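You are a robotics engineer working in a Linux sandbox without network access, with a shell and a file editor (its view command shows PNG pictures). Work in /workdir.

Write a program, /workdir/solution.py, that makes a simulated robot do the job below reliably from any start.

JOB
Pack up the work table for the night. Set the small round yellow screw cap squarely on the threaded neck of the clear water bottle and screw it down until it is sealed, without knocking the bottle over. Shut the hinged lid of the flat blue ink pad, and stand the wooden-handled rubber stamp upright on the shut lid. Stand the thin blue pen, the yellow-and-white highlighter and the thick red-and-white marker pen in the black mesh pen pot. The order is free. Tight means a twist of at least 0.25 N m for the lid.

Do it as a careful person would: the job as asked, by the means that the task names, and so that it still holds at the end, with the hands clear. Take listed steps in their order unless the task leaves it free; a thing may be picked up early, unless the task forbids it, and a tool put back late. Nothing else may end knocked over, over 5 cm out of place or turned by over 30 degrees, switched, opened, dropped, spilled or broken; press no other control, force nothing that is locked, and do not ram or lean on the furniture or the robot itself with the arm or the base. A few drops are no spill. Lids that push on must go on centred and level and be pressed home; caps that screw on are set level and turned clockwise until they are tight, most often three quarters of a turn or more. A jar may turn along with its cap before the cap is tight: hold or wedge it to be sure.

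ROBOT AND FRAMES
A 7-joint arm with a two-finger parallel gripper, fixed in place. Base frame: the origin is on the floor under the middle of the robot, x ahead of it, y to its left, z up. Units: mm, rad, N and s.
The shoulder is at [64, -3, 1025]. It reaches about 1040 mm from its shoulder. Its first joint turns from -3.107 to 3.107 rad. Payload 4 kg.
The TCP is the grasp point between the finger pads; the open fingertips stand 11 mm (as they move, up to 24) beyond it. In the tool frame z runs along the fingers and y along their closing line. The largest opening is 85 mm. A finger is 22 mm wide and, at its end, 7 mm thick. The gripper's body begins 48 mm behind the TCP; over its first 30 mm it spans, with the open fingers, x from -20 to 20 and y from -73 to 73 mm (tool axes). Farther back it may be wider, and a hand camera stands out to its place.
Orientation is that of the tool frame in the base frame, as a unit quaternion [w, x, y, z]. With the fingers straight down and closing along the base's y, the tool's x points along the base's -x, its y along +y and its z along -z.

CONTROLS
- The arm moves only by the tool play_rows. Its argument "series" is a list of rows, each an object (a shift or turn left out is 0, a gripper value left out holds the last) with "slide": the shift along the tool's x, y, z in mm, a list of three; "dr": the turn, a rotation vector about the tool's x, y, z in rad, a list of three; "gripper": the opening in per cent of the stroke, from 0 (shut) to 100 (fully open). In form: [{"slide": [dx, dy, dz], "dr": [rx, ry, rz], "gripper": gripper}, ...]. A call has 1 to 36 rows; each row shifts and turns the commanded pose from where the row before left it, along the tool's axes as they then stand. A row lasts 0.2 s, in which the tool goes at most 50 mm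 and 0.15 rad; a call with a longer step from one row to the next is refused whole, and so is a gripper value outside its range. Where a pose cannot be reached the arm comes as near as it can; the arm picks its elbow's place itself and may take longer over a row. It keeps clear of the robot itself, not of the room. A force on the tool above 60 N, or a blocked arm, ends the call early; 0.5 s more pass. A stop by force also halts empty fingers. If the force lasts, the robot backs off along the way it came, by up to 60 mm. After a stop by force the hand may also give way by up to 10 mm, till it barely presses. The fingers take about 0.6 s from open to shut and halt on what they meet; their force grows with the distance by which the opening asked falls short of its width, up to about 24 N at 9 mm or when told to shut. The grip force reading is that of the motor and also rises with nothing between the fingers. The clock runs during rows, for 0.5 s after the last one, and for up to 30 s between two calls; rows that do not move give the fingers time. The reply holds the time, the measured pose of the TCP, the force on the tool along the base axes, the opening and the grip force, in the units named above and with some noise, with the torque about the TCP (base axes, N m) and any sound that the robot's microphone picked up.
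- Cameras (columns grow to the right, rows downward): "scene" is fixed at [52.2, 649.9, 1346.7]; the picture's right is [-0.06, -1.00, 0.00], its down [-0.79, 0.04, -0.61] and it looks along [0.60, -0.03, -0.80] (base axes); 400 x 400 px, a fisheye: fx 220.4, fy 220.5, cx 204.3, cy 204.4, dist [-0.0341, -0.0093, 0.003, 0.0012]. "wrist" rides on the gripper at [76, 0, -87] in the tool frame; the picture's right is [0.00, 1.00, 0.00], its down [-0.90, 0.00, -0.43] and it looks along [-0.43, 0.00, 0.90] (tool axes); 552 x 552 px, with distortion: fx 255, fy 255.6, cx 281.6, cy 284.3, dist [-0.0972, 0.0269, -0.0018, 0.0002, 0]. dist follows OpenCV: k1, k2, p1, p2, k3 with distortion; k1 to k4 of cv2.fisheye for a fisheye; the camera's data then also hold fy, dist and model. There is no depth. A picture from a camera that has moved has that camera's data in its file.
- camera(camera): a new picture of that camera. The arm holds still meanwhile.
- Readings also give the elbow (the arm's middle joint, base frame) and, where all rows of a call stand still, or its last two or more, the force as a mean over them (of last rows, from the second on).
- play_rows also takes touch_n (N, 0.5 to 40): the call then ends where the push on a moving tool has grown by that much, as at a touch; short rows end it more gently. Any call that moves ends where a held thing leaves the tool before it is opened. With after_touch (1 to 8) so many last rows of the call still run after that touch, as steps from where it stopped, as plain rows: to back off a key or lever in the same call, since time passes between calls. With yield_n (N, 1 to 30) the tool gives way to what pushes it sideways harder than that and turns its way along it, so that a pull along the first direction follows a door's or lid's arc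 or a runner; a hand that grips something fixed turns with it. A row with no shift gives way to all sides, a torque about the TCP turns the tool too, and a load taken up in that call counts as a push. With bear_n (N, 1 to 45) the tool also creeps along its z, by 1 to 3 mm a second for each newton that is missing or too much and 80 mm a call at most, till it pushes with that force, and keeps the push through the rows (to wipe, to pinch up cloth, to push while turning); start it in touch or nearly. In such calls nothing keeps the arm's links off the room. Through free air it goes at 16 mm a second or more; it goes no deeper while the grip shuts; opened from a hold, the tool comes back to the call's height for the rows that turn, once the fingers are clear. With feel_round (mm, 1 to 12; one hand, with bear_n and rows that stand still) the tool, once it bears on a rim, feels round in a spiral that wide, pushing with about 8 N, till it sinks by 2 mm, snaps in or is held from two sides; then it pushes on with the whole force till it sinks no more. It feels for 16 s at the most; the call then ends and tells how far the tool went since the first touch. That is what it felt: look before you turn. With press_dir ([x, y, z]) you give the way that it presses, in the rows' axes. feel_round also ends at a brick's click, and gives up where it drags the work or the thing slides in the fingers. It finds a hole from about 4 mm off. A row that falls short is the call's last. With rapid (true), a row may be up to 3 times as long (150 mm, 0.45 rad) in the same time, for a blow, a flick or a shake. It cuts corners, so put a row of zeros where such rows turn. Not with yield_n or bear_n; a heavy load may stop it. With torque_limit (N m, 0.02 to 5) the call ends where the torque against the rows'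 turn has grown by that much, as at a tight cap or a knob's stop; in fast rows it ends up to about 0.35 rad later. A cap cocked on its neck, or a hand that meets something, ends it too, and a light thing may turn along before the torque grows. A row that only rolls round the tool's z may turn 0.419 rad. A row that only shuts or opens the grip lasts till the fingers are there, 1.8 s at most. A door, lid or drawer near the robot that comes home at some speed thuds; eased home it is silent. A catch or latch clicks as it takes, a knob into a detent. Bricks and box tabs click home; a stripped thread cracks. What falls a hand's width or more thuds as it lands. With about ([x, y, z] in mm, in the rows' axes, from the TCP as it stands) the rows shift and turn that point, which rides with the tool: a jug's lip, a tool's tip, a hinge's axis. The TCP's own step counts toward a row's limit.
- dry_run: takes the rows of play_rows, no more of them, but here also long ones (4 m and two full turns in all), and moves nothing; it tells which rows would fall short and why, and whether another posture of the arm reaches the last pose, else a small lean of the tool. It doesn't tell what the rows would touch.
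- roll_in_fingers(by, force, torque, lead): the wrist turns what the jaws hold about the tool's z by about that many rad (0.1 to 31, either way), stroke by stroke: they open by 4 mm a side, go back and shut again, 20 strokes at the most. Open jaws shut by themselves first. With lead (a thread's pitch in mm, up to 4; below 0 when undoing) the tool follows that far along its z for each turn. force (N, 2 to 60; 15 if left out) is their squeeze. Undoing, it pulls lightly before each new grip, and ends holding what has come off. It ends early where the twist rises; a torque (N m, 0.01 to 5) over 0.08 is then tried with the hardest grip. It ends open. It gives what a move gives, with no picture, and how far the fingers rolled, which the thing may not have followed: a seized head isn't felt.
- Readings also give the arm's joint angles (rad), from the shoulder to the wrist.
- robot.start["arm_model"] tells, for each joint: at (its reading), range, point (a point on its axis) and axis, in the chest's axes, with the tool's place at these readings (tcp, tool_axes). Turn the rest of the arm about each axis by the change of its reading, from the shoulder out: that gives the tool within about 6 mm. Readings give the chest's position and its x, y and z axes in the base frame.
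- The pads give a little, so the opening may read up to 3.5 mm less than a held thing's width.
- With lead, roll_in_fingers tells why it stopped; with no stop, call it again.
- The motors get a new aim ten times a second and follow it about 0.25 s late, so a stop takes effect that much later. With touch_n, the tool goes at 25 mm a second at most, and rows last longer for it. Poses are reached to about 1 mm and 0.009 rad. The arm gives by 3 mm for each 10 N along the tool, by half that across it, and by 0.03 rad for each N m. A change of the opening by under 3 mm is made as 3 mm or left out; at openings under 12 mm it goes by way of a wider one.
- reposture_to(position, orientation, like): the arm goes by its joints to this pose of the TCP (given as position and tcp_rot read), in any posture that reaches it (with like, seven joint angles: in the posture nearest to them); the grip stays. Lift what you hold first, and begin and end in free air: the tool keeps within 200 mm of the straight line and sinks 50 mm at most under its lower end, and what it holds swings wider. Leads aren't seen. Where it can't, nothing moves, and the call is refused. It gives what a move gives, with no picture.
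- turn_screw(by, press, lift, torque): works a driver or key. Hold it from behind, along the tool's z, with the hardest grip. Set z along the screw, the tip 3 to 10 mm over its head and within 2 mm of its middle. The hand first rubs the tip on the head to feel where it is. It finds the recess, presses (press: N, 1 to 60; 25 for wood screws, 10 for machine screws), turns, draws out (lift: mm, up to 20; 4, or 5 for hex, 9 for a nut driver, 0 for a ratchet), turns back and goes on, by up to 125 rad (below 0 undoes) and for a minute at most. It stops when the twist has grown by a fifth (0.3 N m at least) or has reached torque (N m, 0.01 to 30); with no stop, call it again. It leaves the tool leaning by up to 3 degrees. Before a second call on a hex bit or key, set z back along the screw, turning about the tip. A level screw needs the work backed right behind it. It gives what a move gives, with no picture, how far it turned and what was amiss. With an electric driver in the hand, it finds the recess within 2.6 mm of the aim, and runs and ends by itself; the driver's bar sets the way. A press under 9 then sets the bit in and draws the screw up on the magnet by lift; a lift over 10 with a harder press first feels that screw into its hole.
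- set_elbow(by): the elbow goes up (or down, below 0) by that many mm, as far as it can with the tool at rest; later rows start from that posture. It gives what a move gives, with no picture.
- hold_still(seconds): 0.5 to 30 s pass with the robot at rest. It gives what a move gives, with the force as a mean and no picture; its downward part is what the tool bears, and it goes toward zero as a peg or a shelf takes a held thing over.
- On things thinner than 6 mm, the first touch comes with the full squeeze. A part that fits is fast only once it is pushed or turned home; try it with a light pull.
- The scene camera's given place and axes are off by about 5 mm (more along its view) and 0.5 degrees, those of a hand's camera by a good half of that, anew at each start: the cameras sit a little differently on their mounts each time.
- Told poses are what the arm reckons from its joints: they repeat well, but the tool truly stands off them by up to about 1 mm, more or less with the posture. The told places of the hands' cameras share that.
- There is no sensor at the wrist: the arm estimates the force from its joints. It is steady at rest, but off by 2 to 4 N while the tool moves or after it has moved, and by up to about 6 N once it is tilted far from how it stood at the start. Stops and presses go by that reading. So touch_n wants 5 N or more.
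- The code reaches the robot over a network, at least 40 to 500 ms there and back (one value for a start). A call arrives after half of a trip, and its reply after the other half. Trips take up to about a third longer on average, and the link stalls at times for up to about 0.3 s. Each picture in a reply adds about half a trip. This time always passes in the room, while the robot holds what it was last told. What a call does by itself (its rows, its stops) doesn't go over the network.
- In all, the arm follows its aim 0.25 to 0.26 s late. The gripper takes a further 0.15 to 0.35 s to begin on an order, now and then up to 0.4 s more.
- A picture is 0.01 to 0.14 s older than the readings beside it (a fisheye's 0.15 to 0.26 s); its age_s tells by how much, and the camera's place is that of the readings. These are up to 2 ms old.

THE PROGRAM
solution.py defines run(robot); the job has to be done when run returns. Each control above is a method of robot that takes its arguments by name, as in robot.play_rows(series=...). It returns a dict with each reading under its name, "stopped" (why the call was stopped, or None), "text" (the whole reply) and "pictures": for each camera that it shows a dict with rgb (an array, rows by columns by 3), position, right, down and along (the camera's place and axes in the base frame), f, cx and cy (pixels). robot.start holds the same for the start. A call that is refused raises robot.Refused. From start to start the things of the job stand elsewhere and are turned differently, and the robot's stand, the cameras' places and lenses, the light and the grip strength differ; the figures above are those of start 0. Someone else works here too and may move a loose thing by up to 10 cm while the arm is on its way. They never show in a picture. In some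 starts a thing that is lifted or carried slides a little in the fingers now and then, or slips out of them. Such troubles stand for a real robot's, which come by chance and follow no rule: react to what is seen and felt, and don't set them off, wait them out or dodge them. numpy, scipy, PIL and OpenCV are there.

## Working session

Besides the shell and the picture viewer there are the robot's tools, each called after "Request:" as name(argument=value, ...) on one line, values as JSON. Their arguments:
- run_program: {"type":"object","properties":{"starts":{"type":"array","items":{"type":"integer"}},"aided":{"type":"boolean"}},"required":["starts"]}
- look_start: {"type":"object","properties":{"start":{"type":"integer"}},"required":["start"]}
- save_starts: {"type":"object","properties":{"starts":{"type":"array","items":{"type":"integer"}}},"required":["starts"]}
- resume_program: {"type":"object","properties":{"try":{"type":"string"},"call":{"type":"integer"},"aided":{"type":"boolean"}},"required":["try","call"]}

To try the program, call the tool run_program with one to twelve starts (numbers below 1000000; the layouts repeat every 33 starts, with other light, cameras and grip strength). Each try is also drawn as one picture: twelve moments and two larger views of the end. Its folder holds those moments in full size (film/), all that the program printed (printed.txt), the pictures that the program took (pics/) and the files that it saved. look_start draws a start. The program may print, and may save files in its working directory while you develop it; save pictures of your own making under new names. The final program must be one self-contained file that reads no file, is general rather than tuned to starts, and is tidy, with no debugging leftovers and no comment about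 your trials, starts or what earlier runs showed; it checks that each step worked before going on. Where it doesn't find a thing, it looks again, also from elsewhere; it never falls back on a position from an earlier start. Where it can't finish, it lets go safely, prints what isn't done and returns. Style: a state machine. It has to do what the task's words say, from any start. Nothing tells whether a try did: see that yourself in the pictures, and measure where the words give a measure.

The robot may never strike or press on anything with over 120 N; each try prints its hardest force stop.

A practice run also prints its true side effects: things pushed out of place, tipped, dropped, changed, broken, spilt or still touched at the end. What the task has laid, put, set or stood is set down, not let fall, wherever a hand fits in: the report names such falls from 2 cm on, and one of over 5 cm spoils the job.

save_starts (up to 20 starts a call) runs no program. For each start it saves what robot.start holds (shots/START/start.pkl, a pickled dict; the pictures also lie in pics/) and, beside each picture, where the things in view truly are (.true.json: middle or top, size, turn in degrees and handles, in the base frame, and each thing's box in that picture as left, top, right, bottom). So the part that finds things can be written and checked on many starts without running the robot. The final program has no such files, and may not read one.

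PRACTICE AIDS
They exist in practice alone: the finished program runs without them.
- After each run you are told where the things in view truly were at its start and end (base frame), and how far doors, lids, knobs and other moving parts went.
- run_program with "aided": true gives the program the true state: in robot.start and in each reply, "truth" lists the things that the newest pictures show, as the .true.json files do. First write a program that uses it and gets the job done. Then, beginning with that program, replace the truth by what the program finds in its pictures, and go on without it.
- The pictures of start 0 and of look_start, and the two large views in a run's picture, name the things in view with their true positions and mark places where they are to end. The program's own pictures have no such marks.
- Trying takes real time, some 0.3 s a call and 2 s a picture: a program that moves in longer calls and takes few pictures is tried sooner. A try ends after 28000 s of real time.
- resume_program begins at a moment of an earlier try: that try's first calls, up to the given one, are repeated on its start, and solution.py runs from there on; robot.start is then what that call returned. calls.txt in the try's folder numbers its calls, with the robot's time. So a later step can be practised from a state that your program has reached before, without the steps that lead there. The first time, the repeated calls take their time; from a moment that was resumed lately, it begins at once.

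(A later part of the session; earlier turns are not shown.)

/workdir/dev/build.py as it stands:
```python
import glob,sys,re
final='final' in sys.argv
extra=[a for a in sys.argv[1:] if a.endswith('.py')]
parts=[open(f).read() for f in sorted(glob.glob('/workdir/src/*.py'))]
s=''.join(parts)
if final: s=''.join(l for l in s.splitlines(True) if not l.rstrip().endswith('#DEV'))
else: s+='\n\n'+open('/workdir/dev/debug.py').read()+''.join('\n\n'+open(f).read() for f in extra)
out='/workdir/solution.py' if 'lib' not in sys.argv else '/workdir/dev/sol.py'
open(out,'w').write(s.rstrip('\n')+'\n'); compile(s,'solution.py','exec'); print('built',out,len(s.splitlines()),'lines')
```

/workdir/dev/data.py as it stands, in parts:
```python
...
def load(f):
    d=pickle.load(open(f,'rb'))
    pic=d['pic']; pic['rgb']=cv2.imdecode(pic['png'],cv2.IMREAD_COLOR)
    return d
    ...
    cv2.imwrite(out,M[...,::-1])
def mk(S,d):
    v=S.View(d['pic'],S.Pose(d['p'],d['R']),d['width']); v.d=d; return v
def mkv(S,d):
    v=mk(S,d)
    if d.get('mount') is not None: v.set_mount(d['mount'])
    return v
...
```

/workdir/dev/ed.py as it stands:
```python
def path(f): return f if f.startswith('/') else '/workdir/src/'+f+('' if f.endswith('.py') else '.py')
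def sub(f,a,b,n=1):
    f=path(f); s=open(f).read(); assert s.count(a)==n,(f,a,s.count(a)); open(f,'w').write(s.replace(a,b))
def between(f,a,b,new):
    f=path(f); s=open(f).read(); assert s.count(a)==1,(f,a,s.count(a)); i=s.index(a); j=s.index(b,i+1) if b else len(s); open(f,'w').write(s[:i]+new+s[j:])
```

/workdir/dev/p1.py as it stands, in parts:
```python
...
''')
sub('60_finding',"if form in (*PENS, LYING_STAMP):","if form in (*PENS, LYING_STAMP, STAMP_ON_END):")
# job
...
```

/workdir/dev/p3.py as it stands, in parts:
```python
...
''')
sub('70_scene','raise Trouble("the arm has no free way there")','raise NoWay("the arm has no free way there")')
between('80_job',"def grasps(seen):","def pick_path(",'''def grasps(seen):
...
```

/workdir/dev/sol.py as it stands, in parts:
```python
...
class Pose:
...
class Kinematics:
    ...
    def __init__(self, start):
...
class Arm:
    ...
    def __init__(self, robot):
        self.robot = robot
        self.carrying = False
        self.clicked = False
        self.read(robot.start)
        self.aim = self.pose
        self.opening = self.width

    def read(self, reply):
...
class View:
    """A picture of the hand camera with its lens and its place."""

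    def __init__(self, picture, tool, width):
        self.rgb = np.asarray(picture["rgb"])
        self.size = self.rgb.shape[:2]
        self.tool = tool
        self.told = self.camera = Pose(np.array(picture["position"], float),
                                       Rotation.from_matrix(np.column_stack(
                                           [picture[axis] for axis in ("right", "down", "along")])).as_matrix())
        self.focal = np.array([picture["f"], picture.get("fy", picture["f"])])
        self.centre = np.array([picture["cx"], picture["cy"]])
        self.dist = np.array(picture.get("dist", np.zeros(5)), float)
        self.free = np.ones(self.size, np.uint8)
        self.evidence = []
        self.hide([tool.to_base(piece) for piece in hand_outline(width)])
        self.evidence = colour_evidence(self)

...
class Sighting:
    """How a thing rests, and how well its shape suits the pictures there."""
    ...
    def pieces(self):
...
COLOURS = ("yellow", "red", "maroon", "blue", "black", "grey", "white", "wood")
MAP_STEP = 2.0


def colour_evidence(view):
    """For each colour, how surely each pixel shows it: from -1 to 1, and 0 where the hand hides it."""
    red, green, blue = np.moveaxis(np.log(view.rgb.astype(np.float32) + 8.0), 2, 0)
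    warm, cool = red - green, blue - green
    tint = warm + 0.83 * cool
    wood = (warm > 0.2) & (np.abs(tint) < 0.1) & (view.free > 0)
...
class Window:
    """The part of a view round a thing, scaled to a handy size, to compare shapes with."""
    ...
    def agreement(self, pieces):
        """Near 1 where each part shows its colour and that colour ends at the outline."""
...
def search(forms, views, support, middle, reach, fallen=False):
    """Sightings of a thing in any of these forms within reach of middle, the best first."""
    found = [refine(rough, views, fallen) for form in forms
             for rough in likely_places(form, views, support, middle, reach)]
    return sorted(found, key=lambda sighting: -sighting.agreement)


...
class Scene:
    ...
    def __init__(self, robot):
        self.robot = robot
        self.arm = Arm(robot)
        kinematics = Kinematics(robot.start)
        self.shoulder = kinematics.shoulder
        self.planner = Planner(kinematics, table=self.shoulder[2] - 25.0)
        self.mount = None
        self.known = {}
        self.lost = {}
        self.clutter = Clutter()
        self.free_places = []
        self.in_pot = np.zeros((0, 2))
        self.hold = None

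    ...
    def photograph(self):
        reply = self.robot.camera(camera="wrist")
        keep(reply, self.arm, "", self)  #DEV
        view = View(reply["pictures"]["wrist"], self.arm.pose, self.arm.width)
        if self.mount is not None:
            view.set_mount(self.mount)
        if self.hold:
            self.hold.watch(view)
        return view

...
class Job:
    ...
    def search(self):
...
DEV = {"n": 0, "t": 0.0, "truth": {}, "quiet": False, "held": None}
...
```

Request:
save_starts(starts=[220,221,222,223,224,225,226,227,228,229,230,231,232,233,234,235,236,237,238,239])

```text
shots/220: start.pkl, pics/000_scene.true.json, pics/000_wrist.true.json
shots/221: start.pkl, pics/000_scene.true.json, pics/000_wrist.true.json
shots/222: start.pkl, pics/000_scene.true.json, pics/000_wrist.true.json
shots/223: start.pkl, pics/000_scene.true.json, pics/000_wrist.true.json
shots/224: start.pkl, pics/000_scene.true.json, pics/000_wrist.true.json
shots/225: start.pkl, pics/000_scene.true.json, pics/000_wrist.true.json
shots/226: start.pkl, pics/000_scene.true.json, pics/000_wrist.true.json
shots/227: start.pkl, pics/000_scene.true.json, pics/000_wrist.true.json
shots/228: start.pkl, pics/000_scene.true.json, pics/000_wrist.true.json
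shots/229: start.pkl, pics/000_scene.true.json, pics/000_wrist.true.json
shots/230: start.pkl, pics/000_scene.true.json, pics/000_wrist.true.json
shots/231: start.pkl, pics/000_scene.true.json, pics/000_wrist.true.json
shots/232: start.pkl, pics/000_scene.true.json, pics/000_wrist.true.json
shots/233: start.pkl, pics/000_scene.true.json, pics/000_wrist.true.json
shots/234: start.pkl, pics/000_scene.true.json, pics/000_wrist.true.json
shots/235: start.pkl, pics/000_scene.true.json, pics/000_wrist.true.json
shots/236: start.pkl, pics/000_scene.true.json, pics/000_wrist.true.json
shots/237: start.pkl, pics/000_scene.true.json, pics/000_wrist.true.json
shots/238: start.pkl, pics/000_scene.true.json, pics/000_wrist.true.json
shots/239: start.pkl, pics/000_scene.true.json, pics/000_wrist.true.json
```

Request:
save_starts(starts=[240,241,242,243,244,245,246,247,248,249,250,251,252,253,254,255,256,257,258,259])

```text
shots/240: start.pkl, pics/000_scene.true.json, pics/000_wrist.true.json
shots/241: start.pkl, pics/000_scene.true.json, pics/000_wrist.true.json
shots/242: start.pkl, pics/000_scene.true.json, pics/000_wrist.true.json
shots/243: start.pkl, pics/000_scene.true.json, pics/000_wrist.true.json
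shots/244: start.pkl, pics/000_scene.true.json, pics/000_wrist.true.json
shots/245: start.pkl, pics/000_scene.true.json, pics/000_wrist.true.json
shots/246: start.pkl, pics/000_scene.true.json, pics/000_wrist.true.json
shots/247: start.pkl, pics/000_scene.true.json, pics/000_wrist.true.json
shots/248: start.pkl, pics/000_scene.true.json, pics/000_wrist.true.json
shots/249: start.pkl, pics/000_scene.true.json, pics/000_wrist.true.json
shots/250: start.pkl, pics/000_scene.true.json, pics/000_wrist.true.json
shots/251: start.pkl, pics/000_scene.true.json, pics/000_wrist.true.json
shots/252: start.pkl, pics/000_scene.true.json, pics/000_wrist.true.json
shots/253: start.pkl, pics/000_scene.true.json, pics/000_wrist.true.json
shots/254: start.pkl, pics/000_scene.true.json, pics/000_wrist.true.json
shots/255: start.pkl, pics/000_scene.true.json, pics/000_wrist.true.json
shots/256: start.pkl, pics/000_scene.true.json, pics/000_wrist.true.json
shots/257: start.pkl, pics/000_scene.true.json, pics/000_wrist.true.json
shots/258: start.pkl, pics/000_scene.true.json, pics/000_wrist.true.json
shots/259: start.pkl, pics/000_scene.true.json, pics/000_wrist.true.json
```

```bash
cd /workdir && cat > dev/t_cast3.py <<'EOF'
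import sys,re; sys.path.insert(0,'dev')
from data import *
import sol as S
rows=[]
for f in glob.glob('shots/*/start.pkl'):
    st=pickle.load(open(f,'rb')); im=np.asarray(st['pictures']['wrist']['rgb'])
    r,g,b=np.moveaxis(np.log(im.astype(np.float32)+8),2,0); w,c=r-g,b-g; t=w+.83*c
    wood=(w>.15)&(abs(t)<.15); wood[120:]=False
    if wood.sum()<3000: print('few',f,wood.sum()); continue
    hi=im[...,1].astype(np.float32); noise=np.median(np.abs(hi-cv2.medianBlur(hi,3))[wood]); sharp=np.percentile(np.abs(cv2.Laplacian(cv2.GaussianBlur(hi,(0,0),0.7),-1)),99.5)
    rows.append((int(f.split('/')[1]),np.median(w[wood]),np.median(c[wood]),np.median(t[wood]),np.exp(np.median(g[wood])),np.mean(np.abs(hi-cv2.medianBlur(hi,3))[wood]),sharp))
A=np.array(rows); print(len(A))
for i,name in enumerate(['warm','cool','tint','green','noise','sharp'],1):
    o=np.argsort(A[:,i]); print(name,'median %.2f'%np.median(A[:,i]),'low',['%d:%.2f'%(A[k,0],A[k,i]) for k in o[:5]],'high',['%d:%.2f'%(A[k,0],A[k,i]) for k in o[-5:]])
print(A[A[:,0]==16].round(2),A[A[:,0]==3].round(2))
EOF
python3 dev/t_cast3.py
```

```text
few shots/219/start.pkl 146
few shots/248/start.pkl 480
few shots/233/start.pkl 12
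few shots/253/start.pkl 0
few shots/9/start.pkl 672
few shots/2/start.pkl 317
few shots/210/start.pkl 357
few shots/25/start.pkl 1525
few shots/201/start.pkl 1037
few shots/29/start.pkl 1964
few shots/223/start.pkl 989
few shots/235/start.pkl 618
few shots/30/start.pkl 2426
few shots/200/start.pkl 190
few shots/234/start.pkl 0
few shots/238/start.pkl 2829
few shots/31/start.pkl 23
few shots/20/start.pkl 280
few shots/10/start.pkl 1630
few shots/18/start.pkl 888
few shots/232/start.pkl 1306
few shots/12/start.pkl 2961
few shots/16/start.pkl 202
few shots/250/start.pkl 441
few shots/224/start.pkl 1110
68
warm median 0.21 low ['258:0.17', '255:0.18', '221:0.18', '202:0.18', '216:0.18'] high ['212:0.25', '6:0.25', '213:0.25', '0:0.26', '243:0.26']
cool median -0.27 low ['225:-0.32', '0:-0.31', '241:-0.31', '215:-0.30', '222:-0.30'] high ['15:-0.25', '216:-0.24', '226:-0.24', '202:-0.24', '251:-0.23']
tint median -0.01 low ['221:-0.07', '205:-0.04', '255:-0.04', '258:-0.03', '241:-0.03'] high ['251:0.02', '208:0.02', '212:0.02', '243:0.03', '213:0.03']
green median 140.50 low ['222:109.00', '209:111.00', '245:119.00', '243:119.00', '203:120.00'] high ['215:171.00', '23:172.00', '19:172.00', '247:175.00', '15:177.00']
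noise median 0.91 low ['216:0.38', '230:0.43', '204:0.49', '212:0.52', '4:0.53'] high ['205:1.44', '14:1.47', '209:1.48', '215:1.55', '226:1.72']
sharp median 39.56 low ['216:21.34', '230:23.86', '7:24.46', '11:25.23', '26:25.57'] high ['23:55.77', '239:56.48', '244:57.00', '32:60.15', '17:64.11']
[] [[ 3.000e+00  2.200e-01 -2.900e-01 -1.000e-02  1.500e+02  1.020e+00
   5.175e+01]]
```

```bash
cd /workdir && cat > dev/t_cast3.py <<'EOF'
import sys,re; sys.path.insert(0,'dev')
from data import *
import sol as S
def logs(im):
    r,g,b=np.moveaxis(np.log(im.astype(np.float32)+8),2,0); return r-g,b-g,g
def floor(im):
    w,c,g=logs(cv2.GaussianBlur(im,(0,0),6)); m=(c>0.03)&(w<0.03)&(g>4.3); return np.median(w[m]),np.median(c[m]),m.sum()
rows=[];cal=[]
for f in glob.glob('shots/*/start.pkl'):
    n=int(f.split('/')[1]); im=np.asarray(pickle.load(open(f,'rb'))['pictures']['wrist']['rgb']); fw,fc,cnt=floor(im); rows.append((n,fw,fc,cnt))
    vs=sorted(glob.glob('runs/04*_start%d/v002*'%n))
    if vs:
        w,c,g=logs(load(vs[0])['pic']['rgb']); m=(w>.15)&(abs(w+.83*c)<.15); cal.append((fw,fc,np.median(w[m]),np.median(c[m])))
A=np.array(rows);C=np.array(cal); print(len(A),len(C),A[:,3].min())
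for i,name in enumerate(['warm','cool']):
    print(name,'corr %.2f'%np.corrcoef(C[:,i],C[:,2+i])[0,1],'wood',np.sort(C[:,2+i]).round(2)[[0,1,2,len(C)//2,-3,-2,-1]]); v=A[:,1+i]-np.median(A[:,1+i]); o=np.argsort(v)
    print('  sd %.3f'%v.std(),['%d:%.2f'%(A[k,0],v[k]) for k in list(o[:5])+list(o[-5:])])
v=A[:,1]-A[:,2]; v-=np.median(v); o=np.argsort(v); print('w-c',['%d:%.2f'%(A[k,0],v[k]) for k in list(o[:6])+list(o[-5:])])
v=A[:,1]+.83*A[:,2]; v-=np.median(v); o=np.argsort(v); print('tint',['%d:%.2f'%(A[k,0],v[k]) for k in list(o[:6])+list(o[-5:])])
im=cv2.imread('runs/056_start49/pics/000_wrist.png')[...,::-1]; fw,fc,_=floor(im); print(49,fw-np.median(A[:,1]),fc-np.median(A[:,2]))
EOF
python3 dev/t_cast3.py
```

```text
93 28 1522.0
warm corr 0.92 wood [0.29 0.3  0.3  0.33 0.35 0.35 0.35]
  sd 0.017 ['225:-0.05', '221:-0.04', '210:-0.04', '234:-0.04', '258:-0.04', '213:0.02', '212:0.02', '252:0.02', '208:0.02', '0:0.03']
cool corr 0.62 wood [-0.41 -0.41 -0.4  -0.38 -0.36 -0.36 -0.36]
  sd 0.013 ['241:-0.04', '207:-0.03', '221:-0.03', '16:-0.02', '223:-0.02', '234:0.02', '251:0.02', '208:0.02', '253:0.03', '243:0.04']
w-c ['225:-0.07', '234:-0.06', '210:-0.06', '258:-0.05', '216:-0.05', '202:-0.04', '223:0.03', '217:0.04', '215:0.04', '207:0.04', '241:0.04']
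tint ['221:-0.06', '225:-0.04', '205:-0.03', '16:-0.03', '201:-0.03', '255:-0.03', '212:0.03', '213:0.04', '0:0.04', '208:0.05', '243:0.05']
49 -0.06979608535766602 0.003972530364990234
```

```bash
cd /workdir && cat > /tmp/ed4.py <<'EOF'
import sys; sys.path.insert(0,'dev')
from ed import *
sub('60_finding',"""MAP_STEP = 2.0


def colour_evidence(view):
    \"\"\"For each colour, how surely each pixel shows it: from -1 to 1, and 0 where the hand hides it.\"\"\"
    red, green, blue = np.moveaxis(np.log(view.rgb.astype(np.float32) + 8.0), 2, 0)
    warm, cool = red - green, blue - green
""","""WOOD_HUE = (0.325, -0.385)
MAP_STEP = 2.0


def hues(rgb, cast=(0.0, 0.0)):
    \"\"\"For each pixel, in logarithms: its red and its blue against its green, less the camera's cast, and its green.\"\"\"
    red, green, blue = np.moveaxis(np.log(np.asarray(rgb, np.float32) + 8.0), 2, 0)
    return red - green - cast[0], blue - green - cast[1], green


def colour_cast(rgb):
    \"\"\"How far a picture shows the table top off the hue of its wood.\"\"\"
    warm, cool, _ = hues(rgb)
    wood = (warm > 0.15) & (np.abs(warm + 0.83 * cool) < 0.17)
    return [float(np.median(np.r_[hue[wood] - usual, np.zeros(2000)])) for hue, usual in zip((warm, cool), WOOD_HUE)]


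def colour_evidence(view, cast):
    \"\"\"For each colour, how surely each pixel shows it: from -1 to 1, and 0 where the hand hides it.\"\"\"
    warm, cool, green = hues(view.rgb, cast)
""")
sub('40_camera',"def __init__(self, picture, tool, width):","def __init__(self, picture, tool, width, cast):")
sub('40_camera',"self.evidence = colour_evidence(self)","self.evidence = colour_evidence(self, cast)")
sub('70_scene',"""        self.mount = None
        self.known = {}""","""        self.mount = None
        self.cast = None
        self.known = {}""")
sub('70_scene',"""        view = View(reply["pictures"]["wrist"], self.arm.pose, self.arm.width)
""","""        picture = reply["pictures"]["wrist"]
        self.cast = self.cast or colour_cast(picture["rgb"])
        view = View(picture, self.arm.pose, self.arm.width, self.cast)
""")
EOF
python3 /tmp/ed4.py && python3 dev/build.py lib && python3 - <<'EOF'
import re
s=open('/workdir/dev/data.py').read()
s=s.replace("    pic=d['pic']; pic['rgb']","    d['run']=os.path.dirname(f); pic=d['pic']; pic['rgb']")
s=s.replace("def mk(S,d):\n    v=S.View(d['pic'],S.Pose(d['p'],d['R']),d['width'])","CAST={}\ndef cast_of(S,run):\n    if run not in CAST: CAST[run]=S.colour_cast(load(sorted(glob.glob(run+'/v*.pkl'))[0])['pic']['rgb'])\n    return CAST[run]\ndef mk(S,d,cast=None):\n    v=S.View(d['pic'],S.Pose(d['p'],d['R']),d['width'],cast or cast_of(S,d['run']))")
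s=s.replace("def mkv(S,d):\n    v=mk(S,d)","def mkv(S,d,cast=None):\n    v=mk(S,d,cast)")
open('/workdir/dev/data.py','w').write(s)
EOF
cat > dev/t_cast4.py <<'EOF'
import sys,re; sys.path.insert(0,'dev')
from data import *
import sol as S, collections
S.DEV["quiet"]=True
res=collections.defaultdict(list)
for run in sys.argv[1:]:
    print(run,np.round(cast_of(S,run),3),end=' ')
    one=collections.defaultdict(list)
    for l in open(run+'/log.txt'):
        m=re.search(r'find ([A-Z_]+) (\d\.\d+)/\S+ \[(\S+),(\S+)\] (-?\d*) .*v(\d+)',l)
        if not m or int(m[6])<7: continue
        d=load(glob.glob('%s/v%03d*'%(run,int(m[6])))[0]); form=getattr(S,m[1]); z=re.search(r' z(\S+) p(\S+)',l)
        k=S.Sighting(form,float(m[3]),float(m[4]),d['table']+(float(z[1]) if z else 0),np.radians(float(m[5] or 0)),lid=1.92)
        a=[S.Window(mkv(S,d,c),k.pieces()).agreement(k.pieces()) for c in ((0.,0.),None)]
        one[m[1]].append(a)
    print(' '.join('%s %.2f>%.2f'%(k[:6],*np.mean(a,0)) for k,a in one.items()))
EOF
python3 dev/t_cast4.py runs/056_start49 runs/043_start3 runs/043_start9 runs/047_start14 runs/044_start28 runs/047_start25
```

```text
built /workdir/dev/sol.py 2172 lines
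runs/056_start49 [-0.074  0.012] PAD 0.16>0.27 SHUT_P 0.72>0.94 STAMP 0.82>0.90 STAMPE 0.28>0.65 MARKER 0.84>0.85 POT 0.63>0.79 FILLED 0.60>0.69 CAP 0.95>0.99
runs/043_start3 [ 0.011 -0.016] PAD 0.93>0.92 SHUT_P 0.91>0.92 STAMP 0.90>0.91 STAMPE 0.59>0.60 MARKER 0.88>0.89 POT 0.65>0.65 HIGHLI 0.91>0.92 THIN_P 0.79>0.81 CAP 0.98>0.98 BOTTLE 0.50>0.49 CAPPED 0.96>0.96
runs/043_start9 [0.004 0.001] PAD 0.90>0.89 SHUT_P 0.97>0.97 STAMP 0.87>0.87 STAMPE 0.63>0.62 MARKER 0.89>0.89 POT 0.62>0.62 HIGHLI 0.92>0.92 THIN_P 0.80>0.80 CAP 1.00>1.00 BOTTLE 0.47>0.48 CAPPED 0.93>0.93
runs/047_start14 [ 0.015 -0.009] PAD 0.94>0.92 SHUT_P 0.96>0.97 STAMP 0.87>0.87 STAMPE 0.57>0.57 MARKER 0.89>0.89 POT 0.64>0.64 HIGHLI 0.83>0.83 THIN_P 0.76>0.77 CAP 0.99>0.99 BOTTLE 0.39>0.41 CAPPED 0.92>0.93
runs/044_start28 [ 0.01  -0.011] PAD 0.93>0.93 SHUT_P 0.82>0.83 STAMP 0.87>0.87 STAMPE 0.43>0.43 MARKER 0.89>0.90 POT 0.65>0.65 HIGHLI 0.91>0.91 THIN_P 0.79>0.80 CAP 1.00>1.00 BOTTLE 0.47>0.47 CAPPED 0.96>0.96
runs/047_start25 [-0.001 -0.012] PAD 0.82>0.83 SHUT_P 0.86>0.86 STAMP 0.90>0.91 STAMPE 0.52>0.52 MARKER 0.87>0.88 POT 0.68>0.68 HIGHLI 0.91>0.91 THIN_P 0.80>0.81 CAP 1.00>1.00 BOTTLE 0.44>0.41 CAPPED 0.96>0.95
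```

```bash
cd /workdir && cp -r src bak/src_057 && python3 dev/build.py dev/x.py && cat dev/tr.sh dev/tight.py
```

```text
built /workdir/solution.py 2175 lines
#!/bin/bash
# usage: tr.sh RUN [before]: the lines before each trouble, and odd ones
for d in /workdir/runs/$1_start*; do echo "--- $(basename $d)"; sed -n '/== choose/,$p' $d/log.txt | grep -v "\] go\|== choose\|== finish\|palm \|SOUND heard: click\|\] grip\|== recover\|refused" | python3 -c "
import sys,re
L=sys.stdin.read().split('\n'); B=${2:-3}; show=set()
for i,l in enumerate(L):
    if 'TROUBLE' in l: show|=set(range(i-B,i+1))
    if re.search('LOW|MOVED|NONE|SOUND|NOT IN SIGHT|other posture|== nudge|== put_down|REACH|inspect',l): show.add(i)
    m=re.search(r'err (-?[\d.]+),(-?[\d.]+)',l)
    if m and max(abs(float(m[1])),abs(float(m[2])))>4: show.add(i)
    m=re.search(r'lowered \w+ \[[^,]*,[^,]*,([^\]]*)\]',l)
    if m and abs(float(m[1]))>6: show.add(i)
for i in sorted(show): print(L[i][:${W:-150}])
print('seat tries',sum('cap set' in l for l in L),'| twists',[l.split()[2] for l in L if '] twist' in l])
"; echo "refused $(grep -c refused $d/log.txt)"; done
import sys,glob,re
for run in sys.argv[1:]:
  for d in sorted(glob.glob('/workdir/runs/%s_start*'%run)):
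    L=open(d+'/log.txt').read().split('\n'); seat=[int(re.search(r'rel (\d+)',l)[1]) for l in L if 'cap set' in l and 'rel ' in l]
    if not seat: print(d[14:],'-'); continue
    out=[]
    for l in L:
        m=re.search(r'\] (stroke|twist) (-?[\d.]+).* rel (\d+) bottle \[([\d.]+), (-?[\d.]+)\]',l)
        if m: out.append('%d(%s)'%((seat[-1]-int(m[3])+20)%360-20,m[2]))
    print(d[14:],*out)
```

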